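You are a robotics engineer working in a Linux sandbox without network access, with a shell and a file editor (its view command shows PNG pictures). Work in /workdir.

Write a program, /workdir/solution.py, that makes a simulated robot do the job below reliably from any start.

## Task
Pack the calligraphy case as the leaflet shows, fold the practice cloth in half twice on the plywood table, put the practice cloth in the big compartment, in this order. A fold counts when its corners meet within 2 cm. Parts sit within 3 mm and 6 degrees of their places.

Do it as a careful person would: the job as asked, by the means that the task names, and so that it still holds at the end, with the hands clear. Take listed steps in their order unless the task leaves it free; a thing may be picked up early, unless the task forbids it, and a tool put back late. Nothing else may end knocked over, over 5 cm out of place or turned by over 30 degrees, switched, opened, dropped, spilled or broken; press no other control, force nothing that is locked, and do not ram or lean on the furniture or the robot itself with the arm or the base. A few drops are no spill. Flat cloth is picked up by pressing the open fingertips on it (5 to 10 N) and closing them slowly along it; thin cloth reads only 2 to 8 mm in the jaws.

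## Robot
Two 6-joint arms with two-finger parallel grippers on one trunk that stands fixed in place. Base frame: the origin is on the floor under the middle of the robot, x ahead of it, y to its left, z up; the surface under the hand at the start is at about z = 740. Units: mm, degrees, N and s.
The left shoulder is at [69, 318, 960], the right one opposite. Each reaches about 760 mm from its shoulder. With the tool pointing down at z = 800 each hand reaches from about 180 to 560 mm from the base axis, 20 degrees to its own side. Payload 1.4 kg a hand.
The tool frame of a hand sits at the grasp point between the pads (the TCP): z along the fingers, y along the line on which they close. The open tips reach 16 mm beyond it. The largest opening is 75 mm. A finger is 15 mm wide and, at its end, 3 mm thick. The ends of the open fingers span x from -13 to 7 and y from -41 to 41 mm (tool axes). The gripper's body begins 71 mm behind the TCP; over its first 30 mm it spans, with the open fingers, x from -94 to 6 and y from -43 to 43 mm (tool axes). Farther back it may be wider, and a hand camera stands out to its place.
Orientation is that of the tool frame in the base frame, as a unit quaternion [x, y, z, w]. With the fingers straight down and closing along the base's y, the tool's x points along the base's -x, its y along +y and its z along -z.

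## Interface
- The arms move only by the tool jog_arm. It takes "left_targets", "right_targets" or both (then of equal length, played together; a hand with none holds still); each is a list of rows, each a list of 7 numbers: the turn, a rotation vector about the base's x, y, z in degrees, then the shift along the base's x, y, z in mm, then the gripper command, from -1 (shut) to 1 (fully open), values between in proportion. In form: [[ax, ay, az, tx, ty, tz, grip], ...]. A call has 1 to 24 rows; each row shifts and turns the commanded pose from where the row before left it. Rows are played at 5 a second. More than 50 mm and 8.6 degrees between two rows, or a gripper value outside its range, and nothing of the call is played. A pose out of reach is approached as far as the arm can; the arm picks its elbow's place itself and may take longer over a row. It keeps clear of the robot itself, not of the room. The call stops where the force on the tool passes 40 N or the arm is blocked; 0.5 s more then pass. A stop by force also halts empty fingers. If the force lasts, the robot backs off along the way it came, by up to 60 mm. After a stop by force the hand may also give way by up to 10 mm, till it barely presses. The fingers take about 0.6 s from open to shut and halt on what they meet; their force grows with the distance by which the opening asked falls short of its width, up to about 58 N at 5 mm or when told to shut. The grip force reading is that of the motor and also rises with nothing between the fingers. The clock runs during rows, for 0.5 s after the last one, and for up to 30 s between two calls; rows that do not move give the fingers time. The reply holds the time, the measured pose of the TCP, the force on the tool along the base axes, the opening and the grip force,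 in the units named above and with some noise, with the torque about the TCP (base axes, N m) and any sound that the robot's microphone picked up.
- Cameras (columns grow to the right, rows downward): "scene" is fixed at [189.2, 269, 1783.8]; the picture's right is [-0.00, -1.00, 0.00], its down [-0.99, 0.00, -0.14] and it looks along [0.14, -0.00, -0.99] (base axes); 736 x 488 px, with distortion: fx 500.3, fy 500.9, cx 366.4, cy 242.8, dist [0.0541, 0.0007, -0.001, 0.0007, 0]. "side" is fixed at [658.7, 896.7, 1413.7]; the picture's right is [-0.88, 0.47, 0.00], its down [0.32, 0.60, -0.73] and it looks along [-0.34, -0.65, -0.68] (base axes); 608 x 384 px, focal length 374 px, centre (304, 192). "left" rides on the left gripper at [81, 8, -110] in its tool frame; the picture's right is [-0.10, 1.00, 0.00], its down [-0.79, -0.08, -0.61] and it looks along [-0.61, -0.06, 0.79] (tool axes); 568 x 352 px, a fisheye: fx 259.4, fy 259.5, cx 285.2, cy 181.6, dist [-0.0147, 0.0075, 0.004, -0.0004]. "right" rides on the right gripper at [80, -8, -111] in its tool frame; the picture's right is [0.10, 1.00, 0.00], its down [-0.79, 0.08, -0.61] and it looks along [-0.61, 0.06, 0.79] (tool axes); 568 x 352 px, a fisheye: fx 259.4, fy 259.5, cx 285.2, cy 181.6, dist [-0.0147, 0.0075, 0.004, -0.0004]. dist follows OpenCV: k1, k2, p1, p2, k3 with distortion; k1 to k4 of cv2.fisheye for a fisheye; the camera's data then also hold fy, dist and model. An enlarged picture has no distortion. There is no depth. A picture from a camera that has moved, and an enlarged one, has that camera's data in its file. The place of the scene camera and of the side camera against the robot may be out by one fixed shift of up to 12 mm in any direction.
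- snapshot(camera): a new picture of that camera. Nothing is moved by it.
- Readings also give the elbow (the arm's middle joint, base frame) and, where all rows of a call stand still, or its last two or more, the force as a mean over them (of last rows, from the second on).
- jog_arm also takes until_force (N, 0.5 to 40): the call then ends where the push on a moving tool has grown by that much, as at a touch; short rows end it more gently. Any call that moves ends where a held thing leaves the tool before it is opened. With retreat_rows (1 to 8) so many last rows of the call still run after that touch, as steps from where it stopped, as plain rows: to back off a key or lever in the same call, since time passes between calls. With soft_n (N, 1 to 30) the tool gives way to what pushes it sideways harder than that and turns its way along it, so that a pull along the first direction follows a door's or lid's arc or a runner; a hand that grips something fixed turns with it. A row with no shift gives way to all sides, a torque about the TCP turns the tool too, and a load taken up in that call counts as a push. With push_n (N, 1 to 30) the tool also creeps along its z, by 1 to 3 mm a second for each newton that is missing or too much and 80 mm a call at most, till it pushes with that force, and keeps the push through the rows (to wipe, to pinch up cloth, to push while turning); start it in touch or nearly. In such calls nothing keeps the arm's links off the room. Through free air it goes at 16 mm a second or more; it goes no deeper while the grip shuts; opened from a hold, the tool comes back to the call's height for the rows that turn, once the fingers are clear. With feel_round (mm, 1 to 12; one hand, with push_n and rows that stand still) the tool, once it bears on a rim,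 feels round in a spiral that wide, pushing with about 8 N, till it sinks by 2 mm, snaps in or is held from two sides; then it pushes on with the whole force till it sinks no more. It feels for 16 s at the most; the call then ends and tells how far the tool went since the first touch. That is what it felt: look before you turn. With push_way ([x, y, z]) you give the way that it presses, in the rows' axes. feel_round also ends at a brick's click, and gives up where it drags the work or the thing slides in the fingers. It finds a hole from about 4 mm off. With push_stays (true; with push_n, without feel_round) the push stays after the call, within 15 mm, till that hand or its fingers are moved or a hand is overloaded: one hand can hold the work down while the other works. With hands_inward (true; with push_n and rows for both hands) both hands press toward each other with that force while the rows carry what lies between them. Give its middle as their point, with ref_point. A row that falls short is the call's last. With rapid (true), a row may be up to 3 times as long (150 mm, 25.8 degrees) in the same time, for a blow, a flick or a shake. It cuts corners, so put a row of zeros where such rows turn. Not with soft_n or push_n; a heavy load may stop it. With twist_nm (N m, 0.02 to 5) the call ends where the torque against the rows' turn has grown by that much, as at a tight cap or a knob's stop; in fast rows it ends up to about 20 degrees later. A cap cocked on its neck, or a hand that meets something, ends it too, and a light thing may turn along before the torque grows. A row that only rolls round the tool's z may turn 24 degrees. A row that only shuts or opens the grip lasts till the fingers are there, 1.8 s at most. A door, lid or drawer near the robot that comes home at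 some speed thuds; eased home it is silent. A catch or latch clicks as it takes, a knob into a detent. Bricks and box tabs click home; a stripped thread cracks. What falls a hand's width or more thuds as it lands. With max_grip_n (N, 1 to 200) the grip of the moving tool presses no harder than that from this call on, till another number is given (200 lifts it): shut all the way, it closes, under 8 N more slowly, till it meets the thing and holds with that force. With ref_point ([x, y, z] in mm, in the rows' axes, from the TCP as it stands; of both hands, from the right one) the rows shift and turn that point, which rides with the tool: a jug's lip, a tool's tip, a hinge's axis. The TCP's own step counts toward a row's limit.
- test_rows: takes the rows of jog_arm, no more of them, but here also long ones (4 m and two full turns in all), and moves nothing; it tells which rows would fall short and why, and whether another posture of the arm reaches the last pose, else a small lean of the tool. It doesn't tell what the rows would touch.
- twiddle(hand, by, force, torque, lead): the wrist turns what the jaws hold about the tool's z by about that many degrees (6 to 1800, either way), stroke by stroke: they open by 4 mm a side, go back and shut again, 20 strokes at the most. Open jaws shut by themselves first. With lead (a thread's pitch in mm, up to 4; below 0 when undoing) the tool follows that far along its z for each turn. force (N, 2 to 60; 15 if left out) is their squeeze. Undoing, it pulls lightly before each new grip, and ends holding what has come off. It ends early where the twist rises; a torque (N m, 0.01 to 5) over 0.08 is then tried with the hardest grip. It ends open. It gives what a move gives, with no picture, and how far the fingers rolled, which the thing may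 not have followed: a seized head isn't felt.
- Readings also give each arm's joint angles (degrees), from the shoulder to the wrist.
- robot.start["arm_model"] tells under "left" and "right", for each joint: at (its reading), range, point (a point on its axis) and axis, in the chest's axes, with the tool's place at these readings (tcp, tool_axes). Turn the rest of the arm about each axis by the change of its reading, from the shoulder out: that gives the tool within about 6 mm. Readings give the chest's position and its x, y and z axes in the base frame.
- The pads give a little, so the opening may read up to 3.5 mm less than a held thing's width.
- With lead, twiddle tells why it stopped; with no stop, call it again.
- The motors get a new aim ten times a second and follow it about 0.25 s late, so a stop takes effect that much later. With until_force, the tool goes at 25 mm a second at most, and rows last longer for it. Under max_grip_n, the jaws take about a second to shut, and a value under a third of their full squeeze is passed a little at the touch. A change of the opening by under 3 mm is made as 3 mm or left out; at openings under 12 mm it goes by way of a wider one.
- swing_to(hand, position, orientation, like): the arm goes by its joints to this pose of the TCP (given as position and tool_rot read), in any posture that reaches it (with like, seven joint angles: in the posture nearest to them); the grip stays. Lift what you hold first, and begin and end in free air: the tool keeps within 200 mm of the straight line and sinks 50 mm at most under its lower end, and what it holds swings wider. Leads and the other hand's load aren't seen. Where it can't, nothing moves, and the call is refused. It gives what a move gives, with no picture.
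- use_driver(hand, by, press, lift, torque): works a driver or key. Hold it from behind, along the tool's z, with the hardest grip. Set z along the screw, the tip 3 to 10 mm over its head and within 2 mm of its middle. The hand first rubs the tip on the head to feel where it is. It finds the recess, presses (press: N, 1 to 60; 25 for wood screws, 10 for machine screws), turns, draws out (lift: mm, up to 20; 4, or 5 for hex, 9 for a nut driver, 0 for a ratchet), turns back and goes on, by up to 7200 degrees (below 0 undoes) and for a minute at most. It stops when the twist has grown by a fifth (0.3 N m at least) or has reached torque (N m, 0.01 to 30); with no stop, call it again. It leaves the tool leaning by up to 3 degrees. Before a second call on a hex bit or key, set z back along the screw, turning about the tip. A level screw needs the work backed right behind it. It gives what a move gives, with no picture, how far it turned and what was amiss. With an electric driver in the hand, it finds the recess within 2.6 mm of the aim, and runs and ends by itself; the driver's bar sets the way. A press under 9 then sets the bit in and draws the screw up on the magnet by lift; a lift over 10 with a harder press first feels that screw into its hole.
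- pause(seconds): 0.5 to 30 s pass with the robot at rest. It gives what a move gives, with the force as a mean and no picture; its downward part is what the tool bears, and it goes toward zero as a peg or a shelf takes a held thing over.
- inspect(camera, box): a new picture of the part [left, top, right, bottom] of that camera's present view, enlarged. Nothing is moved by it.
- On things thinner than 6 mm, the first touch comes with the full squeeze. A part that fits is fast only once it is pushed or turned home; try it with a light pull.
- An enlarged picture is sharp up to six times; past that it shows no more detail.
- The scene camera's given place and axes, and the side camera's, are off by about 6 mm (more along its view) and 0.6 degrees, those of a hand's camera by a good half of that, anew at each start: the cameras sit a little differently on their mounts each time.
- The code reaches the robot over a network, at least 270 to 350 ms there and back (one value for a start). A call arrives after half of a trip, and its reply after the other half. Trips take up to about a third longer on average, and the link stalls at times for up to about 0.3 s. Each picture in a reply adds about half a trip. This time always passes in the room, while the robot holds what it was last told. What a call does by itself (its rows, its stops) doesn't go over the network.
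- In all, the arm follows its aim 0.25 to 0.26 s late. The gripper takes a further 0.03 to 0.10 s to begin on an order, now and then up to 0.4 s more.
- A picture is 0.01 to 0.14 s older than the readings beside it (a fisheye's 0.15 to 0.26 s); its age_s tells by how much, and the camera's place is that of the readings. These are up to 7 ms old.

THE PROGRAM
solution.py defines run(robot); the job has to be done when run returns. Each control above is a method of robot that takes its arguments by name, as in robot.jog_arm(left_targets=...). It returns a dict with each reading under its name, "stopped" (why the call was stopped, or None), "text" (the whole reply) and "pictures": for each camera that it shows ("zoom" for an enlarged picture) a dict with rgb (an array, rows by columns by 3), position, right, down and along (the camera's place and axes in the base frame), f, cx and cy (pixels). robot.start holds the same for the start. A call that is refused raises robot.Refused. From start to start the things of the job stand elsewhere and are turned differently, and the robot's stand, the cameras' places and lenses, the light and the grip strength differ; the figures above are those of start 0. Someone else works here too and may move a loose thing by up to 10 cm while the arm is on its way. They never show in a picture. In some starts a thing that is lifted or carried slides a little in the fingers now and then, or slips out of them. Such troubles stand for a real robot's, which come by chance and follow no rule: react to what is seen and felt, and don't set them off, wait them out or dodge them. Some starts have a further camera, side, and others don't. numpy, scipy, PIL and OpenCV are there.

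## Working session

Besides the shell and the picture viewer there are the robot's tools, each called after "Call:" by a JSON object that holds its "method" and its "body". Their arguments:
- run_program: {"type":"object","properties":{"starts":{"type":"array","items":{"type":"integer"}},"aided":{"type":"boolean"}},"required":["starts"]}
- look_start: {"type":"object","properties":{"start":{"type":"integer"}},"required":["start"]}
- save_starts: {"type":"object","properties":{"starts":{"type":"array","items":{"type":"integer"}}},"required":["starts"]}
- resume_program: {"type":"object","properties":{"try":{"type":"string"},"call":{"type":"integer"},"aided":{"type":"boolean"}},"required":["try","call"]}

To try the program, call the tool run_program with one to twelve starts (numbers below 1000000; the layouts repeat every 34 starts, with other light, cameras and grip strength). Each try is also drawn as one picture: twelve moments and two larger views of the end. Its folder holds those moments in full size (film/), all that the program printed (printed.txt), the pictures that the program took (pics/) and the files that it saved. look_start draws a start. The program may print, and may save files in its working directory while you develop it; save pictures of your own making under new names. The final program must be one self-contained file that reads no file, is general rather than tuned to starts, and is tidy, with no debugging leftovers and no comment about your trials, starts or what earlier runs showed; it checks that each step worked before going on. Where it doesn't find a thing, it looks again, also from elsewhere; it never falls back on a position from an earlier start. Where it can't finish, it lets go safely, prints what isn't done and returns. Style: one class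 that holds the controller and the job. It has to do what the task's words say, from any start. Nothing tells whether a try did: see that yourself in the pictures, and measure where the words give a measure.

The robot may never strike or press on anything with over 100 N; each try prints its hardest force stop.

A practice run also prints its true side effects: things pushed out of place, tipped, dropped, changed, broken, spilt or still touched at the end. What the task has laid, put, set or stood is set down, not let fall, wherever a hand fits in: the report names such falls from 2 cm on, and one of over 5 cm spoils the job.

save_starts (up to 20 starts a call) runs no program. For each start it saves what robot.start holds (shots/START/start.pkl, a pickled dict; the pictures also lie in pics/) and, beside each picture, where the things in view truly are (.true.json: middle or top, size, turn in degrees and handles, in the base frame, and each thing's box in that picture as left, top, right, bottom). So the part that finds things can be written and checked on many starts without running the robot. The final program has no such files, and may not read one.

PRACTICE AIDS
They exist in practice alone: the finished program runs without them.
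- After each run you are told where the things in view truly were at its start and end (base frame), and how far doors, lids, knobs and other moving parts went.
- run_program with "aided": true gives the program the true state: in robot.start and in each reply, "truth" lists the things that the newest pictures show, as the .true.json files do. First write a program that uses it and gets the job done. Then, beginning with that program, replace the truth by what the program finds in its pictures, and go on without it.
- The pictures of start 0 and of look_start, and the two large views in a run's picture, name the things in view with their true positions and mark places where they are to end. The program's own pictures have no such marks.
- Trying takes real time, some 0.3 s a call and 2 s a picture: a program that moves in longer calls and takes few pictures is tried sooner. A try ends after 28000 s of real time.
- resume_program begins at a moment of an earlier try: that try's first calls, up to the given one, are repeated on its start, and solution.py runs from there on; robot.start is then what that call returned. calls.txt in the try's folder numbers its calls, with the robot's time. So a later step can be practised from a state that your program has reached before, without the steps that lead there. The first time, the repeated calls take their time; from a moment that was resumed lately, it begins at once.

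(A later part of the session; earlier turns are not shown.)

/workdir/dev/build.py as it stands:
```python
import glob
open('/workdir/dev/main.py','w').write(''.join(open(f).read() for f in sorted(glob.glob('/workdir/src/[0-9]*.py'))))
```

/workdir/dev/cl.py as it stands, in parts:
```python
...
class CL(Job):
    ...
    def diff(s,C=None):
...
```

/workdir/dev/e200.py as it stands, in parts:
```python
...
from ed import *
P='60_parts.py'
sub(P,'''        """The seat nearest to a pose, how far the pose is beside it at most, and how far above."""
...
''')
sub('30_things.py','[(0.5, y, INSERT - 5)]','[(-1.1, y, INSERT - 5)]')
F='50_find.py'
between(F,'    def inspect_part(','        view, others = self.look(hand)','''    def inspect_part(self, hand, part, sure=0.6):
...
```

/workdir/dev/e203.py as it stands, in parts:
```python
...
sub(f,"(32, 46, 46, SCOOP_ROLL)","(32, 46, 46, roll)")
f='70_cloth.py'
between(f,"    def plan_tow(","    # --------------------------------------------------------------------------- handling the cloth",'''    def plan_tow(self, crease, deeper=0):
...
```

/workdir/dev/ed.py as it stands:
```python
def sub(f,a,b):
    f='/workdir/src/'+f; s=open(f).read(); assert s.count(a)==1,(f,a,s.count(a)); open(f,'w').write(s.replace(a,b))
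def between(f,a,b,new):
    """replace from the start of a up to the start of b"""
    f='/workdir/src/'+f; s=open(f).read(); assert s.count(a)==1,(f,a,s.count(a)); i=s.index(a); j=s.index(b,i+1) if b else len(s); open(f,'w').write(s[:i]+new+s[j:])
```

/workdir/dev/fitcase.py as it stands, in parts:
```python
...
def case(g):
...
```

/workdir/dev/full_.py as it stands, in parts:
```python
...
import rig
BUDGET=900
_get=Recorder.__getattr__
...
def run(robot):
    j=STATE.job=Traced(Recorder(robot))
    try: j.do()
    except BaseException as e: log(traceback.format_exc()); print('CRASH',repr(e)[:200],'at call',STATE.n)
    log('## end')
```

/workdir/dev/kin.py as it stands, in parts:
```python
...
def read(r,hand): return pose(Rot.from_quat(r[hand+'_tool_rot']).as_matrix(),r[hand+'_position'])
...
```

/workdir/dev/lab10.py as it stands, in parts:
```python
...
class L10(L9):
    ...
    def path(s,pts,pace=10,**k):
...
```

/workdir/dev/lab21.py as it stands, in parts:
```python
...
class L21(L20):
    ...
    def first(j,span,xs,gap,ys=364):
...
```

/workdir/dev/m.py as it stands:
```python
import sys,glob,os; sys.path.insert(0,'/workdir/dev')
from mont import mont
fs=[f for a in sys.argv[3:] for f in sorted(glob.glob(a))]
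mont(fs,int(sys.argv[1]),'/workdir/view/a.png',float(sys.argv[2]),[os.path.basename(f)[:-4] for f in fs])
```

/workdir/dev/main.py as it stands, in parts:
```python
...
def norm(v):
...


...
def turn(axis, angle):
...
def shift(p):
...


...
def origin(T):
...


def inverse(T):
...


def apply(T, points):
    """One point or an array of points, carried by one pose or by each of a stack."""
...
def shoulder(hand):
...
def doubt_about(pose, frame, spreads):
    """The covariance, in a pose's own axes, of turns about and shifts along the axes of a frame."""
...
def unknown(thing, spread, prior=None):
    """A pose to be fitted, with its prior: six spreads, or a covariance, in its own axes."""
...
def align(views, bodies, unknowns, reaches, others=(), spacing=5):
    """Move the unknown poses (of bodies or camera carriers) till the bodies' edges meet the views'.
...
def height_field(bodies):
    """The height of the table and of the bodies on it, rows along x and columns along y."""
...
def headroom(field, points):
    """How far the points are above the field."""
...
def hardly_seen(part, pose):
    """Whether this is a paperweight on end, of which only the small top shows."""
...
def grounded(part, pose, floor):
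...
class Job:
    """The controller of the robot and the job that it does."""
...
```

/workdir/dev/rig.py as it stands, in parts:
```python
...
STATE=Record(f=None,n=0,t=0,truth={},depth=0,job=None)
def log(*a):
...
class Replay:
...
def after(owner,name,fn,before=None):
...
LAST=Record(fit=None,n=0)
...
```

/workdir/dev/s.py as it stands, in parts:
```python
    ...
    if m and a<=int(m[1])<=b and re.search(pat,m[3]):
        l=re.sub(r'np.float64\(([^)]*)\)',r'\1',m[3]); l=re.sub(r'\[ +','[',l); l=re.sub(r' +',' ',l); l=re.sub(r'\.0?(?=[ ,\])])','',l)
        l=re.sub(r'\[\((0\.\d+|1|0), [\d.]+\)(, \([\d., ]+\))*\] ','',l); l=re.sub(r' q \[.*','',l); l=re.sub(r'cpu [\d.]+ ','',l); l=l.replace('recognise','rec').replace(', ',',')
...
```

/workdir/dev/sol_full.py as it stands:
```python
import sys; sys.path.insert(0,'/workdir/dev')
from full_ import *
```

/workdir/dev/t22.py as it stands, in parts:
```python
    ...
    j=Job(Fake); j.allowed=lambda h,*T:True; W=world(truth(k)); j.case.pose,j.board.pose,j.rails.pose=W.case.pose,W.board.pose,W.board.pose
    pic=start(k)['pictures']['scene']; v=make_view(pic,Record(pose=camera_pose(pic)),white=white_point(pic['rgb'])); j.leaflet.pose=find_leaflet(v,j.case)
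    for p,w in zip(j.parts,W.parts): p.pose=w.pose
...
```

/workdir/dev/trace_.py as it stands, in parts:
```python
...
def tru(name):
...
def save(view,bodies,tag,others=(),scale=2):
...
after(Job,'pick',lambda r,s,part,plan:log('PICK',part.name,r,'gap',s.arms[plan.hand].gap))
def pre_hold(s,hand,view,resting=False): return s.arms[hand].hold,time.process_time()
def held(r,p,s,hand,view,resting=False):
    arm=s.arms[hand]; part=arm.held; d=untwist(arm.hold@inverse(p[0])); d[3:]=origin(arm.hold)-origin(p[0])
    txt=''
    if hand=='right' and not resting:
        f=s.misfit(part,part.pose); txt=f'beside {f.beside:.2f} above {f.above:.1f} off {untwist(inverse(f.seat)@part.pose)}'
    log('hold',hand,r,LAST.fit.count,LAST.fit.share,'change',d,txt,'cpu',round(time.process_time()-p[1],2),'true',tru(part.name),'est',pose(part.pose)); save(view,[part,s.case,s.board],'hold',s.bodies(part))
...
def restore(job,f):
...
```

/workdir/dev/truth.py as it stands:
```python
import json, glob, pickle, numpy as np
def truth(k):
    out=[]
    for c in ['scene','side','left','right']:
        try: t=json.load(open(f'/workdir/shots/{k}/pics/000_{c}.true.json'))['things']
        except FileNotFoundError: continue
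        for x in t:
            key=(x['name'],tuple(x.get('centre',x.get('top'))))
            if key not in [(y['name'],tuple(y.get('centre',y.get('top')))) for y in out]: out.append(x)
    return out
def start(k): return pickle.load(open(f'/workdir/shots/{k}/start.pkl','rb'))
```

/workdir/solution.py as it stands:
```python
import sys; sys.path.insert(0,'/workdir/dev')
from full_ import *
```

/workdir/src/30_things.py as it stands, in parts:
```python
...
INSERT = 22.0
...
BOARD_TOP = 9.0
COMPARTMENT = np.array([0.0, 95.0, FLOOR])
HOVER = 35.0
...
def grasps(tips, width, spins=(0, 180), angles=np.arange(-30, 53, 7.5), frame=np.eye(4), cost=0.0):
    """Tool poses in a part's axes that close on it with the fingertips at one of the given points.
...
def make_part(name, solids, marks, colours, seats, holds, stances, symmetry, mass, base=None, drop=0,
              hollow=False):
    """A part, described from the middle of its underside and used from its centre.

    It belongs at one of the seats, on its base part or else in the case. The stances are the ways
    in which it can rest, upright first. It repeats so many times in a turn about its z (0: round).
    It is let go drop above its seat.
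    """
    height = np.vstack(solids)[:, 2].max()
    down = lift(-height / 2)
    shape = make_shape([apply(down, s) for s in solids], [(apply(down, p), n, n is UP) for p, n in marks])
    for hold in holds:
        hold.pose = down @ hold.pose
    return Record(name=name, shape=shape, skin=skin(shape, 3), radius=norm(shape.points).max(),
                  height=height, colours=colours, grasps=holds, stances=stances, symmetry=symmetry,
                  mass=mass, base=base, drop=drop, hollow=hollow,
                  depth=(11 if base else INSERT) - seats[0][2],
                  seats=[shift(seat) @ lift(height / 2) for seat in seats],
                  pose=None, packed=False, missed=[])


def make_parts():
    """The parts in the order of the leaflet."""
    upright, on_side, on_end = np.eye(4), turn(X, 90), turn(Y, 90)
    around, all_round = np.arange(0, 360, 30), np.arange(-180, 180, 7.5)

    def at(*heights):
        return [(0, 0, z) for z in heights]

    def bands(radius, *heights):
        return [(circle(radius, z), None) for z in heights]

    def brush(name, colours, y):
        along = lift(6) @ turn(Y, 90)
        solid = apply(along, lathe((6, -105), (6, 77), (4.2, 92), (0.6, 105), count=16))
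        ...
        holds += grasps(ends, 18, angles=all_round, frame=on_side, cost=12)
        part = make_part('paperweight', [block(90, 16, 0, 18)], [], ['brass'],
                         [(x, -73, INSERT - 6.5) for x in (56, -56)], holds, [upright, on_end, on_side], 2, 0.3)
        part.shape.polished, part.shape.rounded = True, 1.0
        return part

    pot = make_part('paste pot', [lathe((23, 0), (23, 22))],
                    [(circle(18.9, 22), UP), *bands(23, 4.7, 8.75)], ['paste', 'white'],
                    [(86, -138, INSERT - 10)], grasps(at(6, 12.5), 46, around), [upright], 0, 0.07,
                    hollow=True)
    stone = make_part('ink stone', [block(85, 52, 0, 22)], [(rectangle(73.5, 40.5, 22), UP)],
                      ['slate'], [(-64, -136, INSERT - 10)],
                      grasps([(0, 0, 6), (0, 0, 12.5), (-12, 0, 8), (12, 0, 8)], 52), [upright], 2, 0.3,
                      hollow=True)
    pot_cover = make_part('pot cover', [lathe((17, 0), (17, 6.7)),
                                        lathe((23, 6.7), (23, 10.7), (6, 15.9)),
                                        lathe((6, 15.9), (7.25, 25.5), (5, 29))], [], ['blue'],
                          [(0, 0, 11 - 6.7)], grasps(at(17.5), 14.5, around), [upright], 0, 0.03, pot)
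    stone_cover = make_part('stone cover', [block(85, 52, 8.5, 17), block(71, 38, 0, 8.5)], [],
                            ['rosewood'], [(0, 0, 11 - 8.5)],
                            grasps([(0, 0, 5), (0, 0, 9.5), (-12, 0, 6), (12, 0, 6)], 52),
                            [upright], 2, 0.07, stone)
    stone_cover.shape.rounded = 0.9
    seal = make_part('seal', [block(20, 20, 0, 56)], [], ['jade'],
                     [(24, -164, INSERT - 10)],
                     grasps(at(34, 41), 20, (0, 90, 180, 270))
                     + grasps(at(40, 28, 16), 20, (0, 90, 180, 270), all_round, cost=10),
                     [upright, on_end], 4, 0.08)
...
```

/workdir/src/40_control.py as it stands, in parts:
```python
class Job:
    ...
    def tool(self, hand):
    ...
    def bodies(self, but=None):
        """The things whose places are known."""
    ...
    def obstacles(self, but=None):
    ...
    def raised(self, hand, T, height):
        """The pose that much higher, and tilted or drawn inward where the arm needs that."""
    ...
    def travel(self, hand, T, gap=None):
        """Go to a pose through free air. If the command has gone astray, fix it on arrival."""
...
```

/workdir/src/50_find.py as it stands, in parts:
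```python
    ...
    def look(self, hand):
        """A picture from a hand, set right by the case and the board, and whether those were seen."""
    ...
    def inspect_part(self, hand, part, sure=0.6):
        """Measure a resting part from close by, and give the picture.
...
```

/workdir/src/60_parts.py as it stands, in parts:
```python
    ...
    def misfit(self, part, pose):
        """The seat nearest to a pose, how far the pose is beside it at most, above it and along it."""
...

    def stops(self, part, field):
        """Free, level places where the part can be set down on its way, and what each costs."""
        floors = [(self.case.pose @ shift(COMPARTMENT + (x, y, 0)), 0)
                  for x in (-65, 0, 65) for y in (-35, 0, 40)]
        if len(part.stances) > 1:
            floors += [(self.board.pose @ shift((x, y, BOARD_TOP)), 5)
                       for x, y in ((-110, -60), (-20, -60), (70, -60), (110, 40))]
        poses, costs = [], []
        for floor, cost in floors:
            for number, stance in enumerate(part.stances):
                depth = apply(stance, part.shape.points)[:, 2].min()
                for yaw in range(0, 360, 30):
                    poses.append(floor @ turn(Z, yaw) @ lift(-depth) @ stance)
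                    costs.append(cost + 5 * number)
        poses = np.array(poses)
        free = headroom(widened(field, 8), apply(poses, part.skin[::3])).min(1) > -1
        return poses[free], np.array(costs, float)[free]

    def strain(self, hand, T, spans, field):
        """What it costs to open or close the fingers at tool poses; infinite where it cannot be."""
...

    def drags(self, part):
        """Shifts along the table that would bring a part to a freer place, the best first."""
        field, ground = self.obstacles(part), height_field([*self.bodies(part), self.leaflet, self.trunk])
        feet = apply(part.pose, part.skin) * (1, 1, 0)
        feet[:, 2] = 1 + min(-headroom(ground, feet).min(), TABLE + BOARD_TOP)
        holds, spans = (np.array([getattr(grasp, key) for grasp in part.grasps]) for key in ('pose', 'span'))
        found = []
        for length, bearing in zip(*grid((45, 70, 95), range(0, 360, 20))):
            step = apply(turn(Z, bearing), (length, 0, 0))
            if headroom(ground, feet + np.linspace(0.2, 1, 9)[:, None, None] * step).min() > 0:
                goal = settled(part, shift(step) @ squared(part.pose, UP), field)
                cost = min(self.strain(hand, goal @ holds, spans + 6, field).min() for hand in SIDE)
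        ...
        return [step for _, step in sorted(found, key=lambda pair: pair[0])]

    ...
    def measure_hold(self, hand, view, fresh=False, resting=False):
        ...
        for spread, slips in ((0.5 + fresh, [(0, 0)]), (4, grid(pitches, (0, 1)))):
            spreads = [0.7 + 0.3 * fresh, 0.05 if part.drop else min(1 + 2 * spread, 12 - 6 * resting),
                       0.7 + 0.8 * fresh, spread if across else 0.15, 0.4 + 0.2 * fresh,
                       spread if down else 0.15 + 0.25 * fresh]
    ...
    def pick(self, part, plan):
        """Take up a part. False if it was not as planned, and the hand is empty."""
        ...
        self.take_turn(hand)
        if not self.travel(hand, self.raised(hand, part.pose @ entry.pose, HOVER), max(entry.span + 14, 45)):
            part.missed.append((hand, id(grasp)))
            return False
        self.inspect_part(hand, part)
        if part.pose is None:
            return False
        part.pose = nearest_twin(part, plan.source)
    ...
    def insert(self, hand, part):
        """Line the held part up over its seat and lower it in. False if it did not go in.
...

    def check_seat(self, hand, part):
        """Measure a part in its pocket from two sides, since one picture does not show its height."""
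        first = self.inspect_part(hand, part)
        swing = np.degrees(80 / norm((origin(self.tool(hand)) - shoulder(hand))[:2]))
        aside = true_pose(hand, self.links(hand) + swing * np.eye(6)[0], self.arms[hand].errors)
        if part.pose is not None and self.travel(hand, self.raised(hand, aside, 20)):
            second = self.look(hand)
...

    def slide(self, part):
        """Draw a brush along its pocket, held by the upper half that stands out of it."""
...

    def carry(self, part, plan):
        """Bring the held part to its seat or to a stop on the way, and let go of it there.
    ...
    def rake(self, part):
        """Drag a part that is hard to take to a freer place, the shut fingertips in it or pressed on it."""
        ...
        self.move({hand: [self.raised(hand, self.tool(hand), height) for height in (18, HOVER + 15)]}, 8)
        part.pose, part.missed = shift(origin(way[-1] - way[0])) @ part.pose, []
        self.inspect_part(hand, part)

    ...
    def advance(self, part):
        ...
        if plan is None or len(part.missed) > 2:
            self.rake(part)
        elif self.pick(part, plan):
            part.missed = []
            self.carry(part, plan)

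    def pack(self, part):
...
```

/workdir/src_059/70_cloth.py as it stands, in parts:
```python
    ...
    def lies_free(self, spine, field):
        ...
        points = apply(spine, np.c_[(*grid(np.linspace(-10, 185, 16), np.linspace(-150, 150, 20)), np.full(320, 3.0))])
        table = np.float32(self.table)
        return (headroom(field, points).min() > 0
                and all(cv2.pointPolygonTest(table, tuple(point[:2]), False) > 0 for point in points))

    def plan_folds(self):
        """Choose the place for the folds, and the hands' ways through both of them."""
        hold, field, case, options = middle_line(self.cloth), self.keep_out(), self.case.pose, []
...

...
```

```bash
cd /workdir; python dev/s.py 059_start303 440 999 'PLAN|PICK|RAKE|recognise paste|SURVEY' 190 | head -16; python dev/s.py 059_start298 440 999 'PLAN|PICK|RAKE|recognise' 200 | head -30; python dev/s.py 059_start272 150 999 'PLAN|PICK|RAKE|recognise|dest' 170 | head -12
```

```text
442 rec paste pot merit 1.18 [641.9 608.7 759.4] yaw -4.2 lean 24.1 moved [0.8 0.7 -0.4] true [([633,602,759],-9,25)]
449 rec paste pot merit 0.46 [573.3 595.9 760 ] yaw -6.5 lean 0.1 moved [20.6 19.7 0.6] true [([569,582,772],-73,90)]
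460 SURVEY [('paste pot',None),('ink stone',[296,495,758]),('pot cover',[606,523,764]),('stone cover',[624,433,758]),('seal',[501,413,777]),('ink bottle',[561,700,756])]
462 rec paste pot merit 0.08 [600.8 598.1 760 ] yaw -0 lean 0 moved None true [([569,582,772],-73,90)]
477 rec paste pot merit 0.00 [599 595.5 760 ] yaw 0 lean 0 moved None true [([569,582,772],-73,90)]
454 rec pot cover merit 0.97 [487.6 -324.4 782 ] yaw -29.8 lean 0.4 moved [-0.6 -0.7 0.1] true [([483,-328,781],127,0)]
454 PLAN none stone cover
455 RAKE stone cover left [583 568 779] [493 535 779] tilt 18
460 rec stone cover merit 0.99 [587.7 569.4 756.4] yaw 109.3 lean 15.3 moved [0.4 -0.1 0.8] true [([591,564,755],-160,14)]
467 rec stone cover merit 0.16 [477.3 526.3 764.8] yaw 0.8 lean 8.7 moved [-21.1 -10.7 8.3] true [([590,575,755],-158,13)]
467 rec stone cover merit 1.13 [593.1 583.2 754.4] yaw 110.9 lean 11.5 moved None true [([590,575,755],-158,13)]
467 PLAN none stone cover
468 RAKE stone cover left [587 583 777] [514 522 777] tilt 24
471 rec stone cover merit 1.12 [588 581.9 755.4] yaw 111.6 lean 13.4 moved [-5.1 -1.3 1.1] true [([590,575,755],-158,13)]
478 rec stone cover merit 0.08 [510.7 517.4 757.5] yaw 111.7 lean 0 moved [-4.6 -3.4 2.1] true [([590,576,753],-157,18)]
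478 rec stone cover merit 1.14 [595.6 586.5 753.6] yaw 112.7 lean 14.9 moved None true [([590,576,753],-157,18)]
478 PLAN none stone cover
479 RAKE stone cover left [589 587 777] [516 525 777] tilt 24
483 rec stone cover merit 1.23 [587.1 587.1 755 ] yaw 112.9 lean 19 moved [-8.5 0.6 1.4] true [([590,576,753],-157,18)]
490 rec stone cover merit 0.09 [521.7 525.3 757.5] yaw 110.2 lean 0 moved [7.4 -0.8 2.5] true [([589,569,749],-169,3)]
490 rec stone cover merit 0.98 [593.1 580.3 753.2] yaw 100.1 lean 14.2 moved None true [([589,569,749],-169,3)]
490 PLAN none stone cover
491 RAKE stone cover left [588 579 777] [516 518 777] tilt 18
495 rec stone cover merit 0.99 [585.1 583.1 754.9] yaw 99.8 lean 15.1 moved [-7.9 2.8 1.6] true [([589,569,749],-169,3)]
502 rec stone cover merit 0.10 [524.8 514.8 757.5] yaw 89.9 lean 0 moved [12.5 -7.3 2.6] true [([584,563,749],-169,3)]
502 rec stone cover merit 0.91 [584 571.4 755.2] yaw 100.9 lean 15.5 moved None true [([584,563,749],-169,3)]
503 PLAN stone cover left grasp [-11.3 0 16.3] cost 2 118 ASKEW [25 -3 3 5 4 3] tool [585 558 766] tilt 46
507 rec stone cover merit 0.95 [578.3 563.2 757.7] yaw 99 lean 1.5 moved [-5.7 -8.2 2.4] true [([584,563,749],-169,3)]
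507 PICK stone cover False gap 74.9
508 PLAN stone cover left grasp [-6.1 0 13.4] cost 0 81 ASKEW [-11 -0 6 1 -2 -3] tool [578 557 774] tilt 23
512 rec stone cover merit 0.93 [580.6 570.5 755.6] yaw 101.5 lean 15.7 moved [2.4 7.4 -2 ] true [([584,563,749],-169,3)]
512 PICK stone cover False gap 71.7
513 PLAN stone cover left grasp [-9.7 0 12.6] cost 0 112 ASKEW [25 -3 5 4 5 -0] tool [582 557 766] tilt 40
517 rec stone cover merit 0.73 [580.6 569 756.1] yaw 102.1 lean 19.5 moved [-0.1 -1.6 0.5] true [([584,563,749],-169,3)]
517 rec stone cover merit 0.87 [580.6 568.6 757.2] yaw 101.1 lean 8.3 moved None true [([584,563,749],-169,3)]
150 rec paperweight merit 1.35 [360.8 674.6 748 ] yaw -6.8 lean 90 moved [0.4 -1.2 -1.4] true [([363,668,748],84,90),([473,623,758],-90,0)]
150 PICK paperweight False gap 33.7
151 PLAN paperweight left grasp [17.5 8.5 0 ] cost 12 151 tool [378 672 757] tilt 45
153 rec paperweight merit 1.27 [360.2 675 748.2] yaw -6.1 lean 90 moved [-0.5 0.5 0.1] true [([363,668,748],84,90),([473,623,758],-90,0)]
159 PICK paperweight True gap 17.8
161 dest [65 135 49] yaw 120 lean 90 False
174 rec paperweight merit 0.92 [462.3 1.8 789 ] yaw -162.3 lean 90 moved [-0.5 4.4 -2.1] true [([464,-2,789],30,90),([473,623,758],-90,0)]
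175 PLAN paperweight left grasp [-8 0 11.2] cost 0 67 tool [458 12 797] tilt 60
179 rec paperweight merit 0.55 [481.8 -0.4 753 ] yaw 89.9 lean 0 moved [19.5 -2.2 -36 ] true [([464,-2,789],30,90),([473,623,758],-90,0)]
179 rec paperweight merit 1.16 [946.1 38.2 749 ] yaw 169.9 lean 0 moved None true [([464,-2,789],30,90),([473,623,758],-90,0)]
179 PICK paperweight False gap 45.1
179 PLAN none paperweight
```

```bash
cd /workdir; ls runs/059_start303/ov | tail -3; ls runs/059_start298/ov | grep -E "04[6-9]|05"| tr '\n' ' '; python dev/m.py 2 0.7 'runs/059_start303/ov/0442_rec.jpg' 'runs/059_start298/ov/0460_rec.jpg' 'runs/059_start298/ov/0495_rec.jpg' 'runs/059_start298/ov/0512_rec.jpg'; python dev/s.py 059_start303 430 450 'PLAN|RAKE|move' 170; python dev/s.py 059_start298 455 467 'PLAN|RAKE|move' 190;  cat dev/world.py | head -50
```

```text
0437_rec.jpg
0442_rec.jpg
0449_rec.jpg
0047_rec.jpg 0052_hold.jpg 0057_hold.jpg 0305_hold.jpg 0405_hold.jpg 0460_rec.jpg 0467_rec.jpg 0471_rec.jpg 0478_rec.jpg 0483_rec.jpg 0490_rec.jpg 0495_rec.jpg 0502_rec.jpg 0507_rec.jpg 0512_rec.jpg 0517_rec.jpg 0521_rec.jpg 0526_rec.jpg 0530_rec.jpg 0535_rec.jpg 0540_rec.jpg 0545_rec.jpg 0552_rec.jpg 0557_rec.jpg 0562_rec.jpg 0566_rec.jpg 431 move right to [507.4 -207.2 798.3] err [-0.6 0.4 0.1] [-0.1 0.1 0.1] lead [-0.1 -1.1 -0.3 -0.8 0.4 -0.1] gap 15.6
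433 move right to [503.4 -207.2 780.4] err [1.4 0.8 1.1] [0.1 0 0.3] lead [0.3 -2.5 1.5 -1.2 -0.5 -1 ] gap 15.6
436 move right to [505.6 -207.5 829.2] err [-0.4 -0.1 -2.6] [-0.1 0.5 0 ] lead [0 -1.9 -0.4 0.2 0 -0 ] gap 40.4
437 rec paperweight merit 1.31 [505.1 -208.1 765.4] yaw 179.1 lean 1.2 moved [0.6 -0.6 0.9] true [([505,-214,764],90,0),([391,-213,764],-90,0)]
437 PLAN none paste pot
438 RAKE paste pot left [635 603 782] [546 570 782] tilt 30
439 move right to [335.5 -386.5 996.2] err [-2.4 -0.6 2.2] [-0.3 -0.1 0.3] lead [-0.3 -0.8 0.6 0.3 -0.4 0.4] gap 40.4
440 move left to [635 602.8 816.6] err [0.5 1.6 3.9] [0.3 -0.5 0.3] lead [0.3 2 -1.9 1.5 0.7 0.5] gap 0.0
442 rec paste pot merit 1.18 [641.9 608.7 759.4] yaw -4.2 lean 24.1 moved [0.8 0.7 -0.4] true [([633,602,759],-9,25)]
443 move left to [635.8 603.5 789.3] err [-2 -2.2 -4 ] [-0.2 0.4 -0.5] lead [0.4 1.7 -1.1 0.2 -0.4 -0.4] gap 0.0
444 move left to [635.8 603.5 781.3] err [0.7 0 3.4] [0.3 -0.1 0 ] lead [0 1.6 -1.1 -0.6 0.6 0.7] gap 0.0
446 move left to [546.5 571 781.3] err [-1.8 -1.7 -5.3] [-0.4 0.7 -0.4] lead [0.4 -1.9 0.8 -1 -0.5 -0.5] gap 0.0
447 move left to [544.7 569.4 826 ] err [-0.7 -1.1 -3.8] [0.1 0.1 0 ] lead [0 -1.4 -1.6 1.5 -0.1 -0.1] gap 0.0
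449 rec paste pot merit 0.46 [573.3 595.9 760 ] yaw -6.5 lean 0.1 moved [20.6 19.7 0.6] true [([569,582,772],-73,90)]
450 move left to [124.2 584.7 997 ] err [-1.3 0.1 1.3] [0.5 -0.2 -0.1] lead [0.2 -0.8 0.4 1 -0.6 -0.5] gap 0.0
455 RAKE stone cover left [583 568 779] [493 535 779] tilt 18
456 move right to [330.2 -393.7 1001.3] err [-1.4 -2.1 3.6] [-0.4 -0.4 -0.4] lead [0 -0.8 0.8 0.4 -0.4 0.8] gap 39.0
457 move left to [582.7 567.8 814.4] err [-0.5 2.7 17.6] [0.4 -1.4 0.2] lead [0 1.4 -1.3 -0.2 -0.6 -0.6] gap 0.0
460 rec stone cover merit 0.99 [587.7 569.4 756.4] yaw 109.3 lean 15.3 moved [0.4 -0.1 0.8] true [([591,564,755],-160,14)]
461 move left to [583.1 567.8 788.2] err [-2.2 1 1.2] [0.2 0.1 0.1] lead [-0.4 1.9 -0.6 -0.2 0.5 0.9] gap 0.0
462 move left to [583.1 567.8 780.2] err [-2.6 0.2 1.8] [-0.2 0.5 0.3] lead [-0.4 4.3 0.8 1.7 -2.4 1.1] gap 0.0
464 move left to [493.8 535.3 780.2] err [-0.9 -6.3 -13.5] [-1.5 0.7 -1.5] lead [0.4 -0.3 1.7 3.1 -0.7 0.9] gap 0.0
465 move left to [492.9 528.9 816.6] err [-0.8 -0.5 -3.2] [-0 0.4 -0.1] lead [0 -1.7 -0.9 0.7 -0.1 0.2] gap 0.0
467 rec stone cover merit 0.16 [477.3 526.3 764.8] yaw 0.8 lean 8.7 moved [-21.1 -10.7 8.3] true [([590,575,755],-158,13)]
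467 rec stone cover merit 1.13 [593.1 583.2 754.4] yaw 110.9 lean 11.5 moved None true [([590,575,755],-158,13)]
467 PLAN none stone cover
from rig import *
from truth import truth,start
NAME={'beige writing brush':0,'brown writing brush':1,'brass paperweight':2,'seal paste pot':4,'ink stone':5,'paste pot cover':6,'ink stone cover':7,'stone seal':8,'black ink bottle':9}
PARTS=make_parts()
def world(t,tw=np.eye(4)):
    """bodies at their true poses (lying parts may be the wrong way round)"""
    b=[x for x in t if x['name']=='calligraphy parts board'][0]; B=tw@shift([*b['centre'][:2],740])@turn(Z,(b['yaw']+45)%90-45)
    c=[x for x in t if x['name']=='big compartment'][0]; C=tw@shift([c['top'][0],c['top'][1]-95,740])
    board,rails,case=Record(shape=BOARD,pose=B),Record(shape=RAILS,pose=B),Record(shape=CASE,pose=C)
    F=height_field([board,rails,case]); P=[copy.copy(p) for p in PARTS]
    for x in t:
        if x['name'] in NAME:
            k=NAME[x['name']]; k+=P[k].pose is not None; p=P[k]; T=tw@shift(x['centre'])@turn(Z,x['yaw']+90)
            if x['tilt']>60 and k>1: T=T@p.stances[-1]
            if x['tilt']>60 and k>7: T=tw@shift(x['centre'])@turn(Z,x['yaw']+90)@p.stances[1]
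            p.pose=T; tw_=twins(p); T=tw_[np.random.randint(len(tw_))] if k>1 else T; p.pose=settled(p,T,F); p.true=x
    return Record(board=board,rails=rails,case=case,parts=P,field=F)
```

View /workdir/view/a.png

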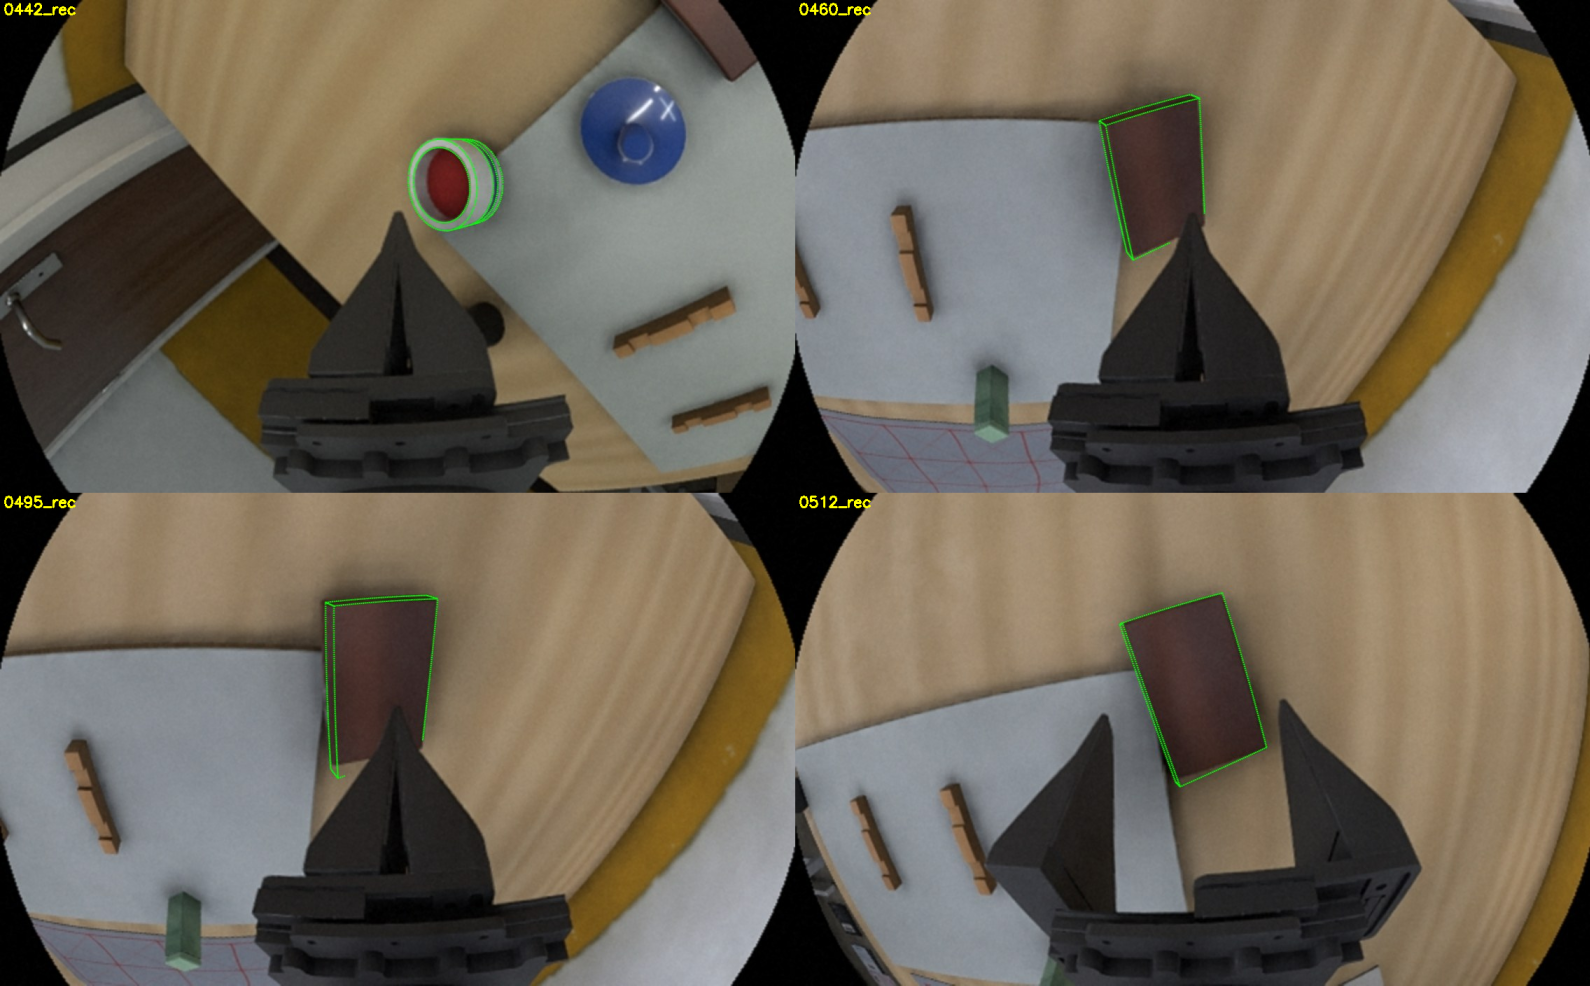

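```bash
cd /workdir; cat > dev/e201.py <<'E'
import sys; sys.path.insert(0,'/workdir/dev')
from ed import *
P='60_parts.py'; F='50_find.py'; T='30_things.py'
between(P,'    def stops(','        poses = np.array(poses)\n        free','''    def stops(self, part, field):
        """Free, level places where the part can be set down on its way, and what each costs.

        A squat part may also be set down leaning; it then settles by itself.
        """
        floors = [(self.case.pose @ shift(COMPARTMENT + (x, y, 0)), 0, 0)
                  for x in (-65, 0, 65) for y in (-35, 0, 40)]
        if len(part.stances) > 1:
            floors += [(self.board.pose @ shift((x, y, BOARD_TOP)), 0, 5)
                       for x, y in ((-110, -60), (-20, -60), (70, -60), (110, 40))]
        elif not part.drop:
            floors += [(floors[k][0], 20, 40) for k in (4, 7)]
        poses, costs = [], []
        for floor, lean, cost in floors:
            for number, stance in enumerate(part.stances):
                for pose in turn(Y, lean) @ turn(Z, np.arange(0, 360, 30)) @ stance:
                    poses.append(floor @ grounded(part, pose, 0))
                    costs.append(cost + 5 * number)
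''')
between(P,'    def drags(','        holds, spans = (np.array([getattr(grasp, key) for grasp in part.grasps]) for key in (\'pose\', \'span\'))\n        found','''    def drags(self, part):
        """Shifts that would bring a part off what it leans on and to a freer place, the best first."""
        field, ground = self.obstacles(part), height_field([*self.bodies(part), self.leaflet, self.trunk])
        feet = apply(part.pose, part.skin) * (1, 1, 0)
        feet[:, 2] = 1 - headroom(ground, feet).max()
''')
sub(P,'''            if headroom(ground, feet + np.linspace(0.2, 1, 9)[:, None, None] * step).min() > 0:
''','''            caught = (headroom(ground, feet + np.linspace(0, 1, 11)[:, None, None] * step) < 0).sum(1)
            if not caught[-1] and np.diff(caught).max() <= 0 and self.on_table(feet[::20] + step):
''')
between(P,'    def check_seat(','    def slide(','''    def check_seat(self, hand, part):
        """Measure a part in its pocket from two sides."""
        view = self.inspect_part(hand, part)
        self.cross_check(part, [view, self.look_aside(hand, self.tool(hand))], 1.5)

''')
sub(P,'''        if not self.travel(hand, self.raised(hand, part.pose @ entry.pose, HOVER), max(entry.span + 14, 45)):
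            part.missed.append((hand, id(grasp)))
            return False
        self.inspect_part(hand, part)
        if part.pose is None:
''','''        hover = self.raised(hand, part.pose @ entry.pose, HOVER)
        views = [self.look_aside(hand, hover)] if part.doubtful else []
        if not self.travel(hand, hover, max(entry.span + 14, 45)):
            part.missed.append((hand, id(grasp)))
            return False
        self.cross_check(part, [*views, self.inspect_part(hand, part)], 5)
        if part.pose is None:
''')
sub(P,'''        elif self.pick(part, plan):
            part.missed = []
            self.carry(part, plan)
''','''            part.doubtful = True
        elif self.pick(part, plan):
            part.missed, part.doubtful = [], False
            self.carry(part, plan)
        else:
            part.doubtful = not part.drop
''')
sub(P,'''        self.inspect_part(hand, part)

    def put_down(''','''        view = self.inspect_part(hand, part)
        if part.pose is not None:
            self.cross_check(part, [view, self.look_aside(hand, self.tool(hand))], 5)

    def put_down(''')
sub(P,'''            self.rake(part)
            part.doubtful = True
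''','''            self.rake(part)
''')
sub(P,"        part.pose, part.missed = shift(origin(way[-1] - way[0])) @ part.pose, []\n","        part.pose = shift(origin(way[-1] - way[0])) @ part.pose\n        part.missed, part.doubtful = [], True\n")
open('/workdir/src/'+F,'a').write('''
    def look_aside(self, hand, T):
        """A picture from 80 mm beside a tool pose, toward the middle of the table."""
        pivot = shift(shoulder(hand))
        swing = np.degrees(80 / norm(origin(T - pivot)[:2])) * np.sign(self.case.pose[Y, 3] + 300 - T[Y, 3])
        self.travel(hand, self.raised(hand, pivot @ turn(Z, swing) @ inverse(pivot) @ T, 20))
        return self.look(hand)

    def cross_check(self, part, views, spread):
        """Fit a part to two pictures at once, since one alone hardly shows its height and lean."""
        if part.pose is not None and sum(view.placed for view in views) == 2:
            before = part.pose
            doubt = doubt_about(before, shift(origin(before)), [spread, spread, 1.5, spread, spread, spread])
            fit = align(views, [part], [unknown(part, doubt)], [6 + spread, 6, 4, 3, 2], self.bodies(part), 3)
            if fit.share[0] < 0.6 or hardly_seen(part, before):
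                part.pose = before

    def on_table(self, points):
        return all(cv2.pointPolygonTest(np.float32(self.table), tuple(point[:2]), False) > 0 for point in points)
''')
between('70_cloth.py','        table = np.float32(self.table)\n','\n    def plan_folds(','''        return headroom(field, points).min() > 0 and self.on_table(points)
''')
sub(T,"pose=None, packed=False, missed=[])","pose=None, packed=False, doubtful=False, missed=[])")
sub(T,'''    around, all_round = np.arange(0, 360, 30), np.arange(-180, 180, 7.5)
''','''    around, all_round = np.arange(0, 360, 30), np.arange(-180, 180, 7.5)
    steep = dict(angles=np.array([-45, 60, 67.5]), cost=12)
''')
sub(T,'''[(86, -138, INSERT - 10)], grasps(at(6, 12.5), 46, around), [upright], 0, 0.07,
                    hollow=True)''','''[(86, -138, INSERT - 10)],
                    grasps(at(6, 12.5), 46, around) + grasps(at(13), 46, around, **steep),
                    [upright], 0, 0.07, hollow=True)''')
sub(T,'''grasps([(0, 0, 6), (0, 0, 12.5), (-12, 0, 8), (12, 0, 8)], 52), [upright], 2, 0.3,
                      hollow=True)''','''grasps([(0, 0, 6), (0, 0, 12.5), (-12, 0, 8), (12, 0, 8)], 52)
                      + grasps(at(13), 52, **steep), [upright], 2, 0.3, hollow=True)''')
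sub(T,'''grasps([(0, 0, 5), (0, 0, 9.5), (-12, 0, 6), (12, 0, 6)], 52),
                            [upright], 2, 0.07, stone)''','''grasps([(0, 0, 5), (0, 0, 9.5), (-12, 0, 6), (12, 0, 6)], 52)
                            + grasps(at(12), 52, **steep), [upright], 2, 0.07, stone)''')
E
python dev/e201.py && python dev/build.py
sed -i "s/v=make_view(pic,Record(pose=camera_pose(pic)),white=white_point(pic\['rgb'\])); j.leaflet.pose=find_leaflet(v,j.case)/v=make_view(pic,Record(pose=camera_pose(pic))); v.white=white_point(v,j.case); j.leaflet.pose=find_leaflet(v,j.case); j.table=find_table(v,[j.case,j.board])/" dev/t22.py
cd dev; (time python t22.py 16 31 0 > ../o1.txt 2>&1) 2>&1 | grep real & (python t22.py 26 8 15 > ../o2.txt 2>&1); wait; cat ../o1.txt ../o2.txt | grep -v "^\[" | cut -c1-600
```

```text
real	0m27.394s
16 l48>40C[141] r2>23[25] | l8>8B[110] l45>45C[54] r0>0[0]
31 l40>53C[66] r0>0[10] | ASKEW(stone cover [-12, -1, 5, 3, -2, -4] span 57)l31>30C[78] r0>0[21] | ASKEW(ink bottle [12, 1, 3, -2, 3, -2] span 35)l38>38C[143] r37>53C[55] r0>0[0]
0 l0>0C[210] l45>45C[151] l60>30C[67] r0>0[10]
26 RAKE(stone cover left [ 34. -29.   0.] tilt 18) RAKE(stone cover left [  8. -44.   0.] tilt 24) RAKE(stone cover left [ -8. -44.   0.] tilt 18) ASKEW(stone cover [12, -1, -5, 3, 2, -4] span 57)l31>30C[84] r0>0[21] | l37>53C[55] r0>0[0]
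8 l45>45C[151] l60>30C[67] r0>0[10]
15 ASKEW(seal [-32, 4, -10, -5, -6, -2] span 33)l47>45C[118] r0>0[0]
```

```bash
cd /workdir; cat > dev/e202.py <<'E'
import sys; sys.path.insert(0,'/workdir/dev')
from ed import *
P='60_parts.py'
sub(P,'''            spreads = [0.7 + 0.3 * fresh, 0.05 if part.drop else min(1 + 2 * spread, 12 - 6 * resting),
''','''            spreads = [0.7 + 0.3 * fresh, 0.05 if part.drop else 1 + spread if resting else 3 * spread,
''')
E
python dev/e202.py && python dev/build.py
python - <<'E'
f='/workdir/dev/trace_.py'; s=open(f).read()
s=s.replace("def pre_hold(s,hand,view,resting=False)","def pre_hold(s,hand,view,fresh=False,resting=False)").replace("def held(r,p,s,hand,view,resting=False)","def held(r,p,s,hand,view,fresh=False,resting=False)")
s+='''
def crossed(r,p,s,part,views,spread):
    if len(views)<2 or part.pose is None: return
    f=s.misfit(part,part.pose); log('CROSS',part.name,[v.placed for v in views],LAST.fit.count,LAST.fit.share,pose(part.pose),'moved',(origin(part.pose)-origin(p)).round(1),f'beside {f.beside:.2f} above {f.above:.1f} along {f.along:.1f}','incase',apply(inverse(s.case.pose),origin(part.pose)).round(2).tolist(),'true',tru(part.name)); save(views[1],[part],'cross',s.bodies(part))
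after(Job,'cross_check',crossed,lambda s,part,views,spread:part.pose)
after(Job,'slide',lambda r,s,part:log('SLIDE',part.name))
after(Job,'put_down',lambda r,s,hand:log('PUTDOWN',hand,traceback.format_exc()[-600:] if sys.exc_info()[0] else ''))
'''
open(f,'w').write(s)
f='/workdir/dev/full_.py'; s=open(f).read(); s=s.replace("log('## end')","log('## end cpu',time.process_time())").replace("BUDGET=900","BUDGET=1150"); open(f,'w').write(s)
f='/workdir/dev/s.py'; s=open(f).read(); s=s.replace("PLAN|PICK|","PLAN|PICK|CROSS|SLIDE|PUTDOWN|"); open(f,'w').write(s)
E
cat > dev/t142.py <<'E'
"""refit recorded holds with the present code: python t142.py dir ckfile last"""
import sys; sys.path.insert(0,'/workdir/dev')
from trace_ import *
import trace_,glob
trace_.save=lambda *a,**k:None
d='/workdir/runs/'+sys.argv[1]; f=glob.glob(d+f'/ck_*_p{sys.argv[2]}.pkl')[0]; n=int(f.split('ck_')[1].split('_')[0])
r=Replay(d); j=Job(r); restore(j,f); STATE.n=n; k=0; c=0
while c<n: k+=1; c+=not isinstance(r.c[k][2],str)
r.k=k; STATE.f=open(f'/workdir/view/rep{sys.argv[1][-3:]}.txt','w')
try: j.pack(j.parts[int(sys.argv[2])])
except Done as e: print('done',e,STATE.n)
E
(python dev/t142.py 059_start304 3 &  python dev/t142.py 059_start303 2; wait); for k in 304 303; do grep " hold right" view/rep$k.txt | sed -e 's/np.float64//g' -e 's/beside.*true/true/' | cut -c1-220 | head -5; done
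```

```text
done (221, 'swing_to') 220
done (195, 'snapshot') 194
[179   303] hold right True [68] [0.86] change [0.07 1.51 0.16 0.59 0.42 0.01]  cpu 0.02 true [([453.0, 642.0, 758.0], 39.0, 0), ([389.0, -41.0, 753.0], -30.0, 0)] est [390.  -35.1 753. ] yaw 58.3 lean 1.6
[183   312] hold right True [68] [0.72] change [-0.02  0.19 -0.36 -0.02 -0.27 -0.21] true [([453.0, 642.0, 758.0], 39.0, 0), ([389.0, -213.0, 792.0], -89.0, 2)] est [ 389.1 -205.8  792.2] yaw -0.0 lean 0.4
[185   315] hold right True [69] [0.73] change [ 0.    0.32  0.08 -0.03 -0.15 -0.29] true [([453.0, 642.0, 758.0], 39.0, 0), ([394.0, -213.0, 776.0], -90.0, 3)] est [ 394.2 -206.2  776.3] yaw -0.8 lean 1.4
[187   317] hold right True [70] [0.75] change [ 0.02  0.17  0.13 -0.01 -0.03 -0.15] true [([453.0, 642.0, 758.0], 39.0, 0), ([390.0, -213.0, 776.0], -90.0, 2)] est [ 389.8 -206.7  777.3] yaw -0.9 lean 0.2
[189   319] hold right True [71] [0.76] change [ 0.02  0.01  0.01 -0.02 -0.04 -0.07] true [([453.0, 642.0, 758.0], 39.0, 0), ([391.0, -213.0, 776.0], -90.0, 3)] est [ 391.5 -206.5  776.9] yaw -1.0 lean 0.6
```

```bash
cd /workdir; python dev/build.py; cp dev/sol_full.py solution.py; python -c "import solution"
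```

```text
(no output)
```

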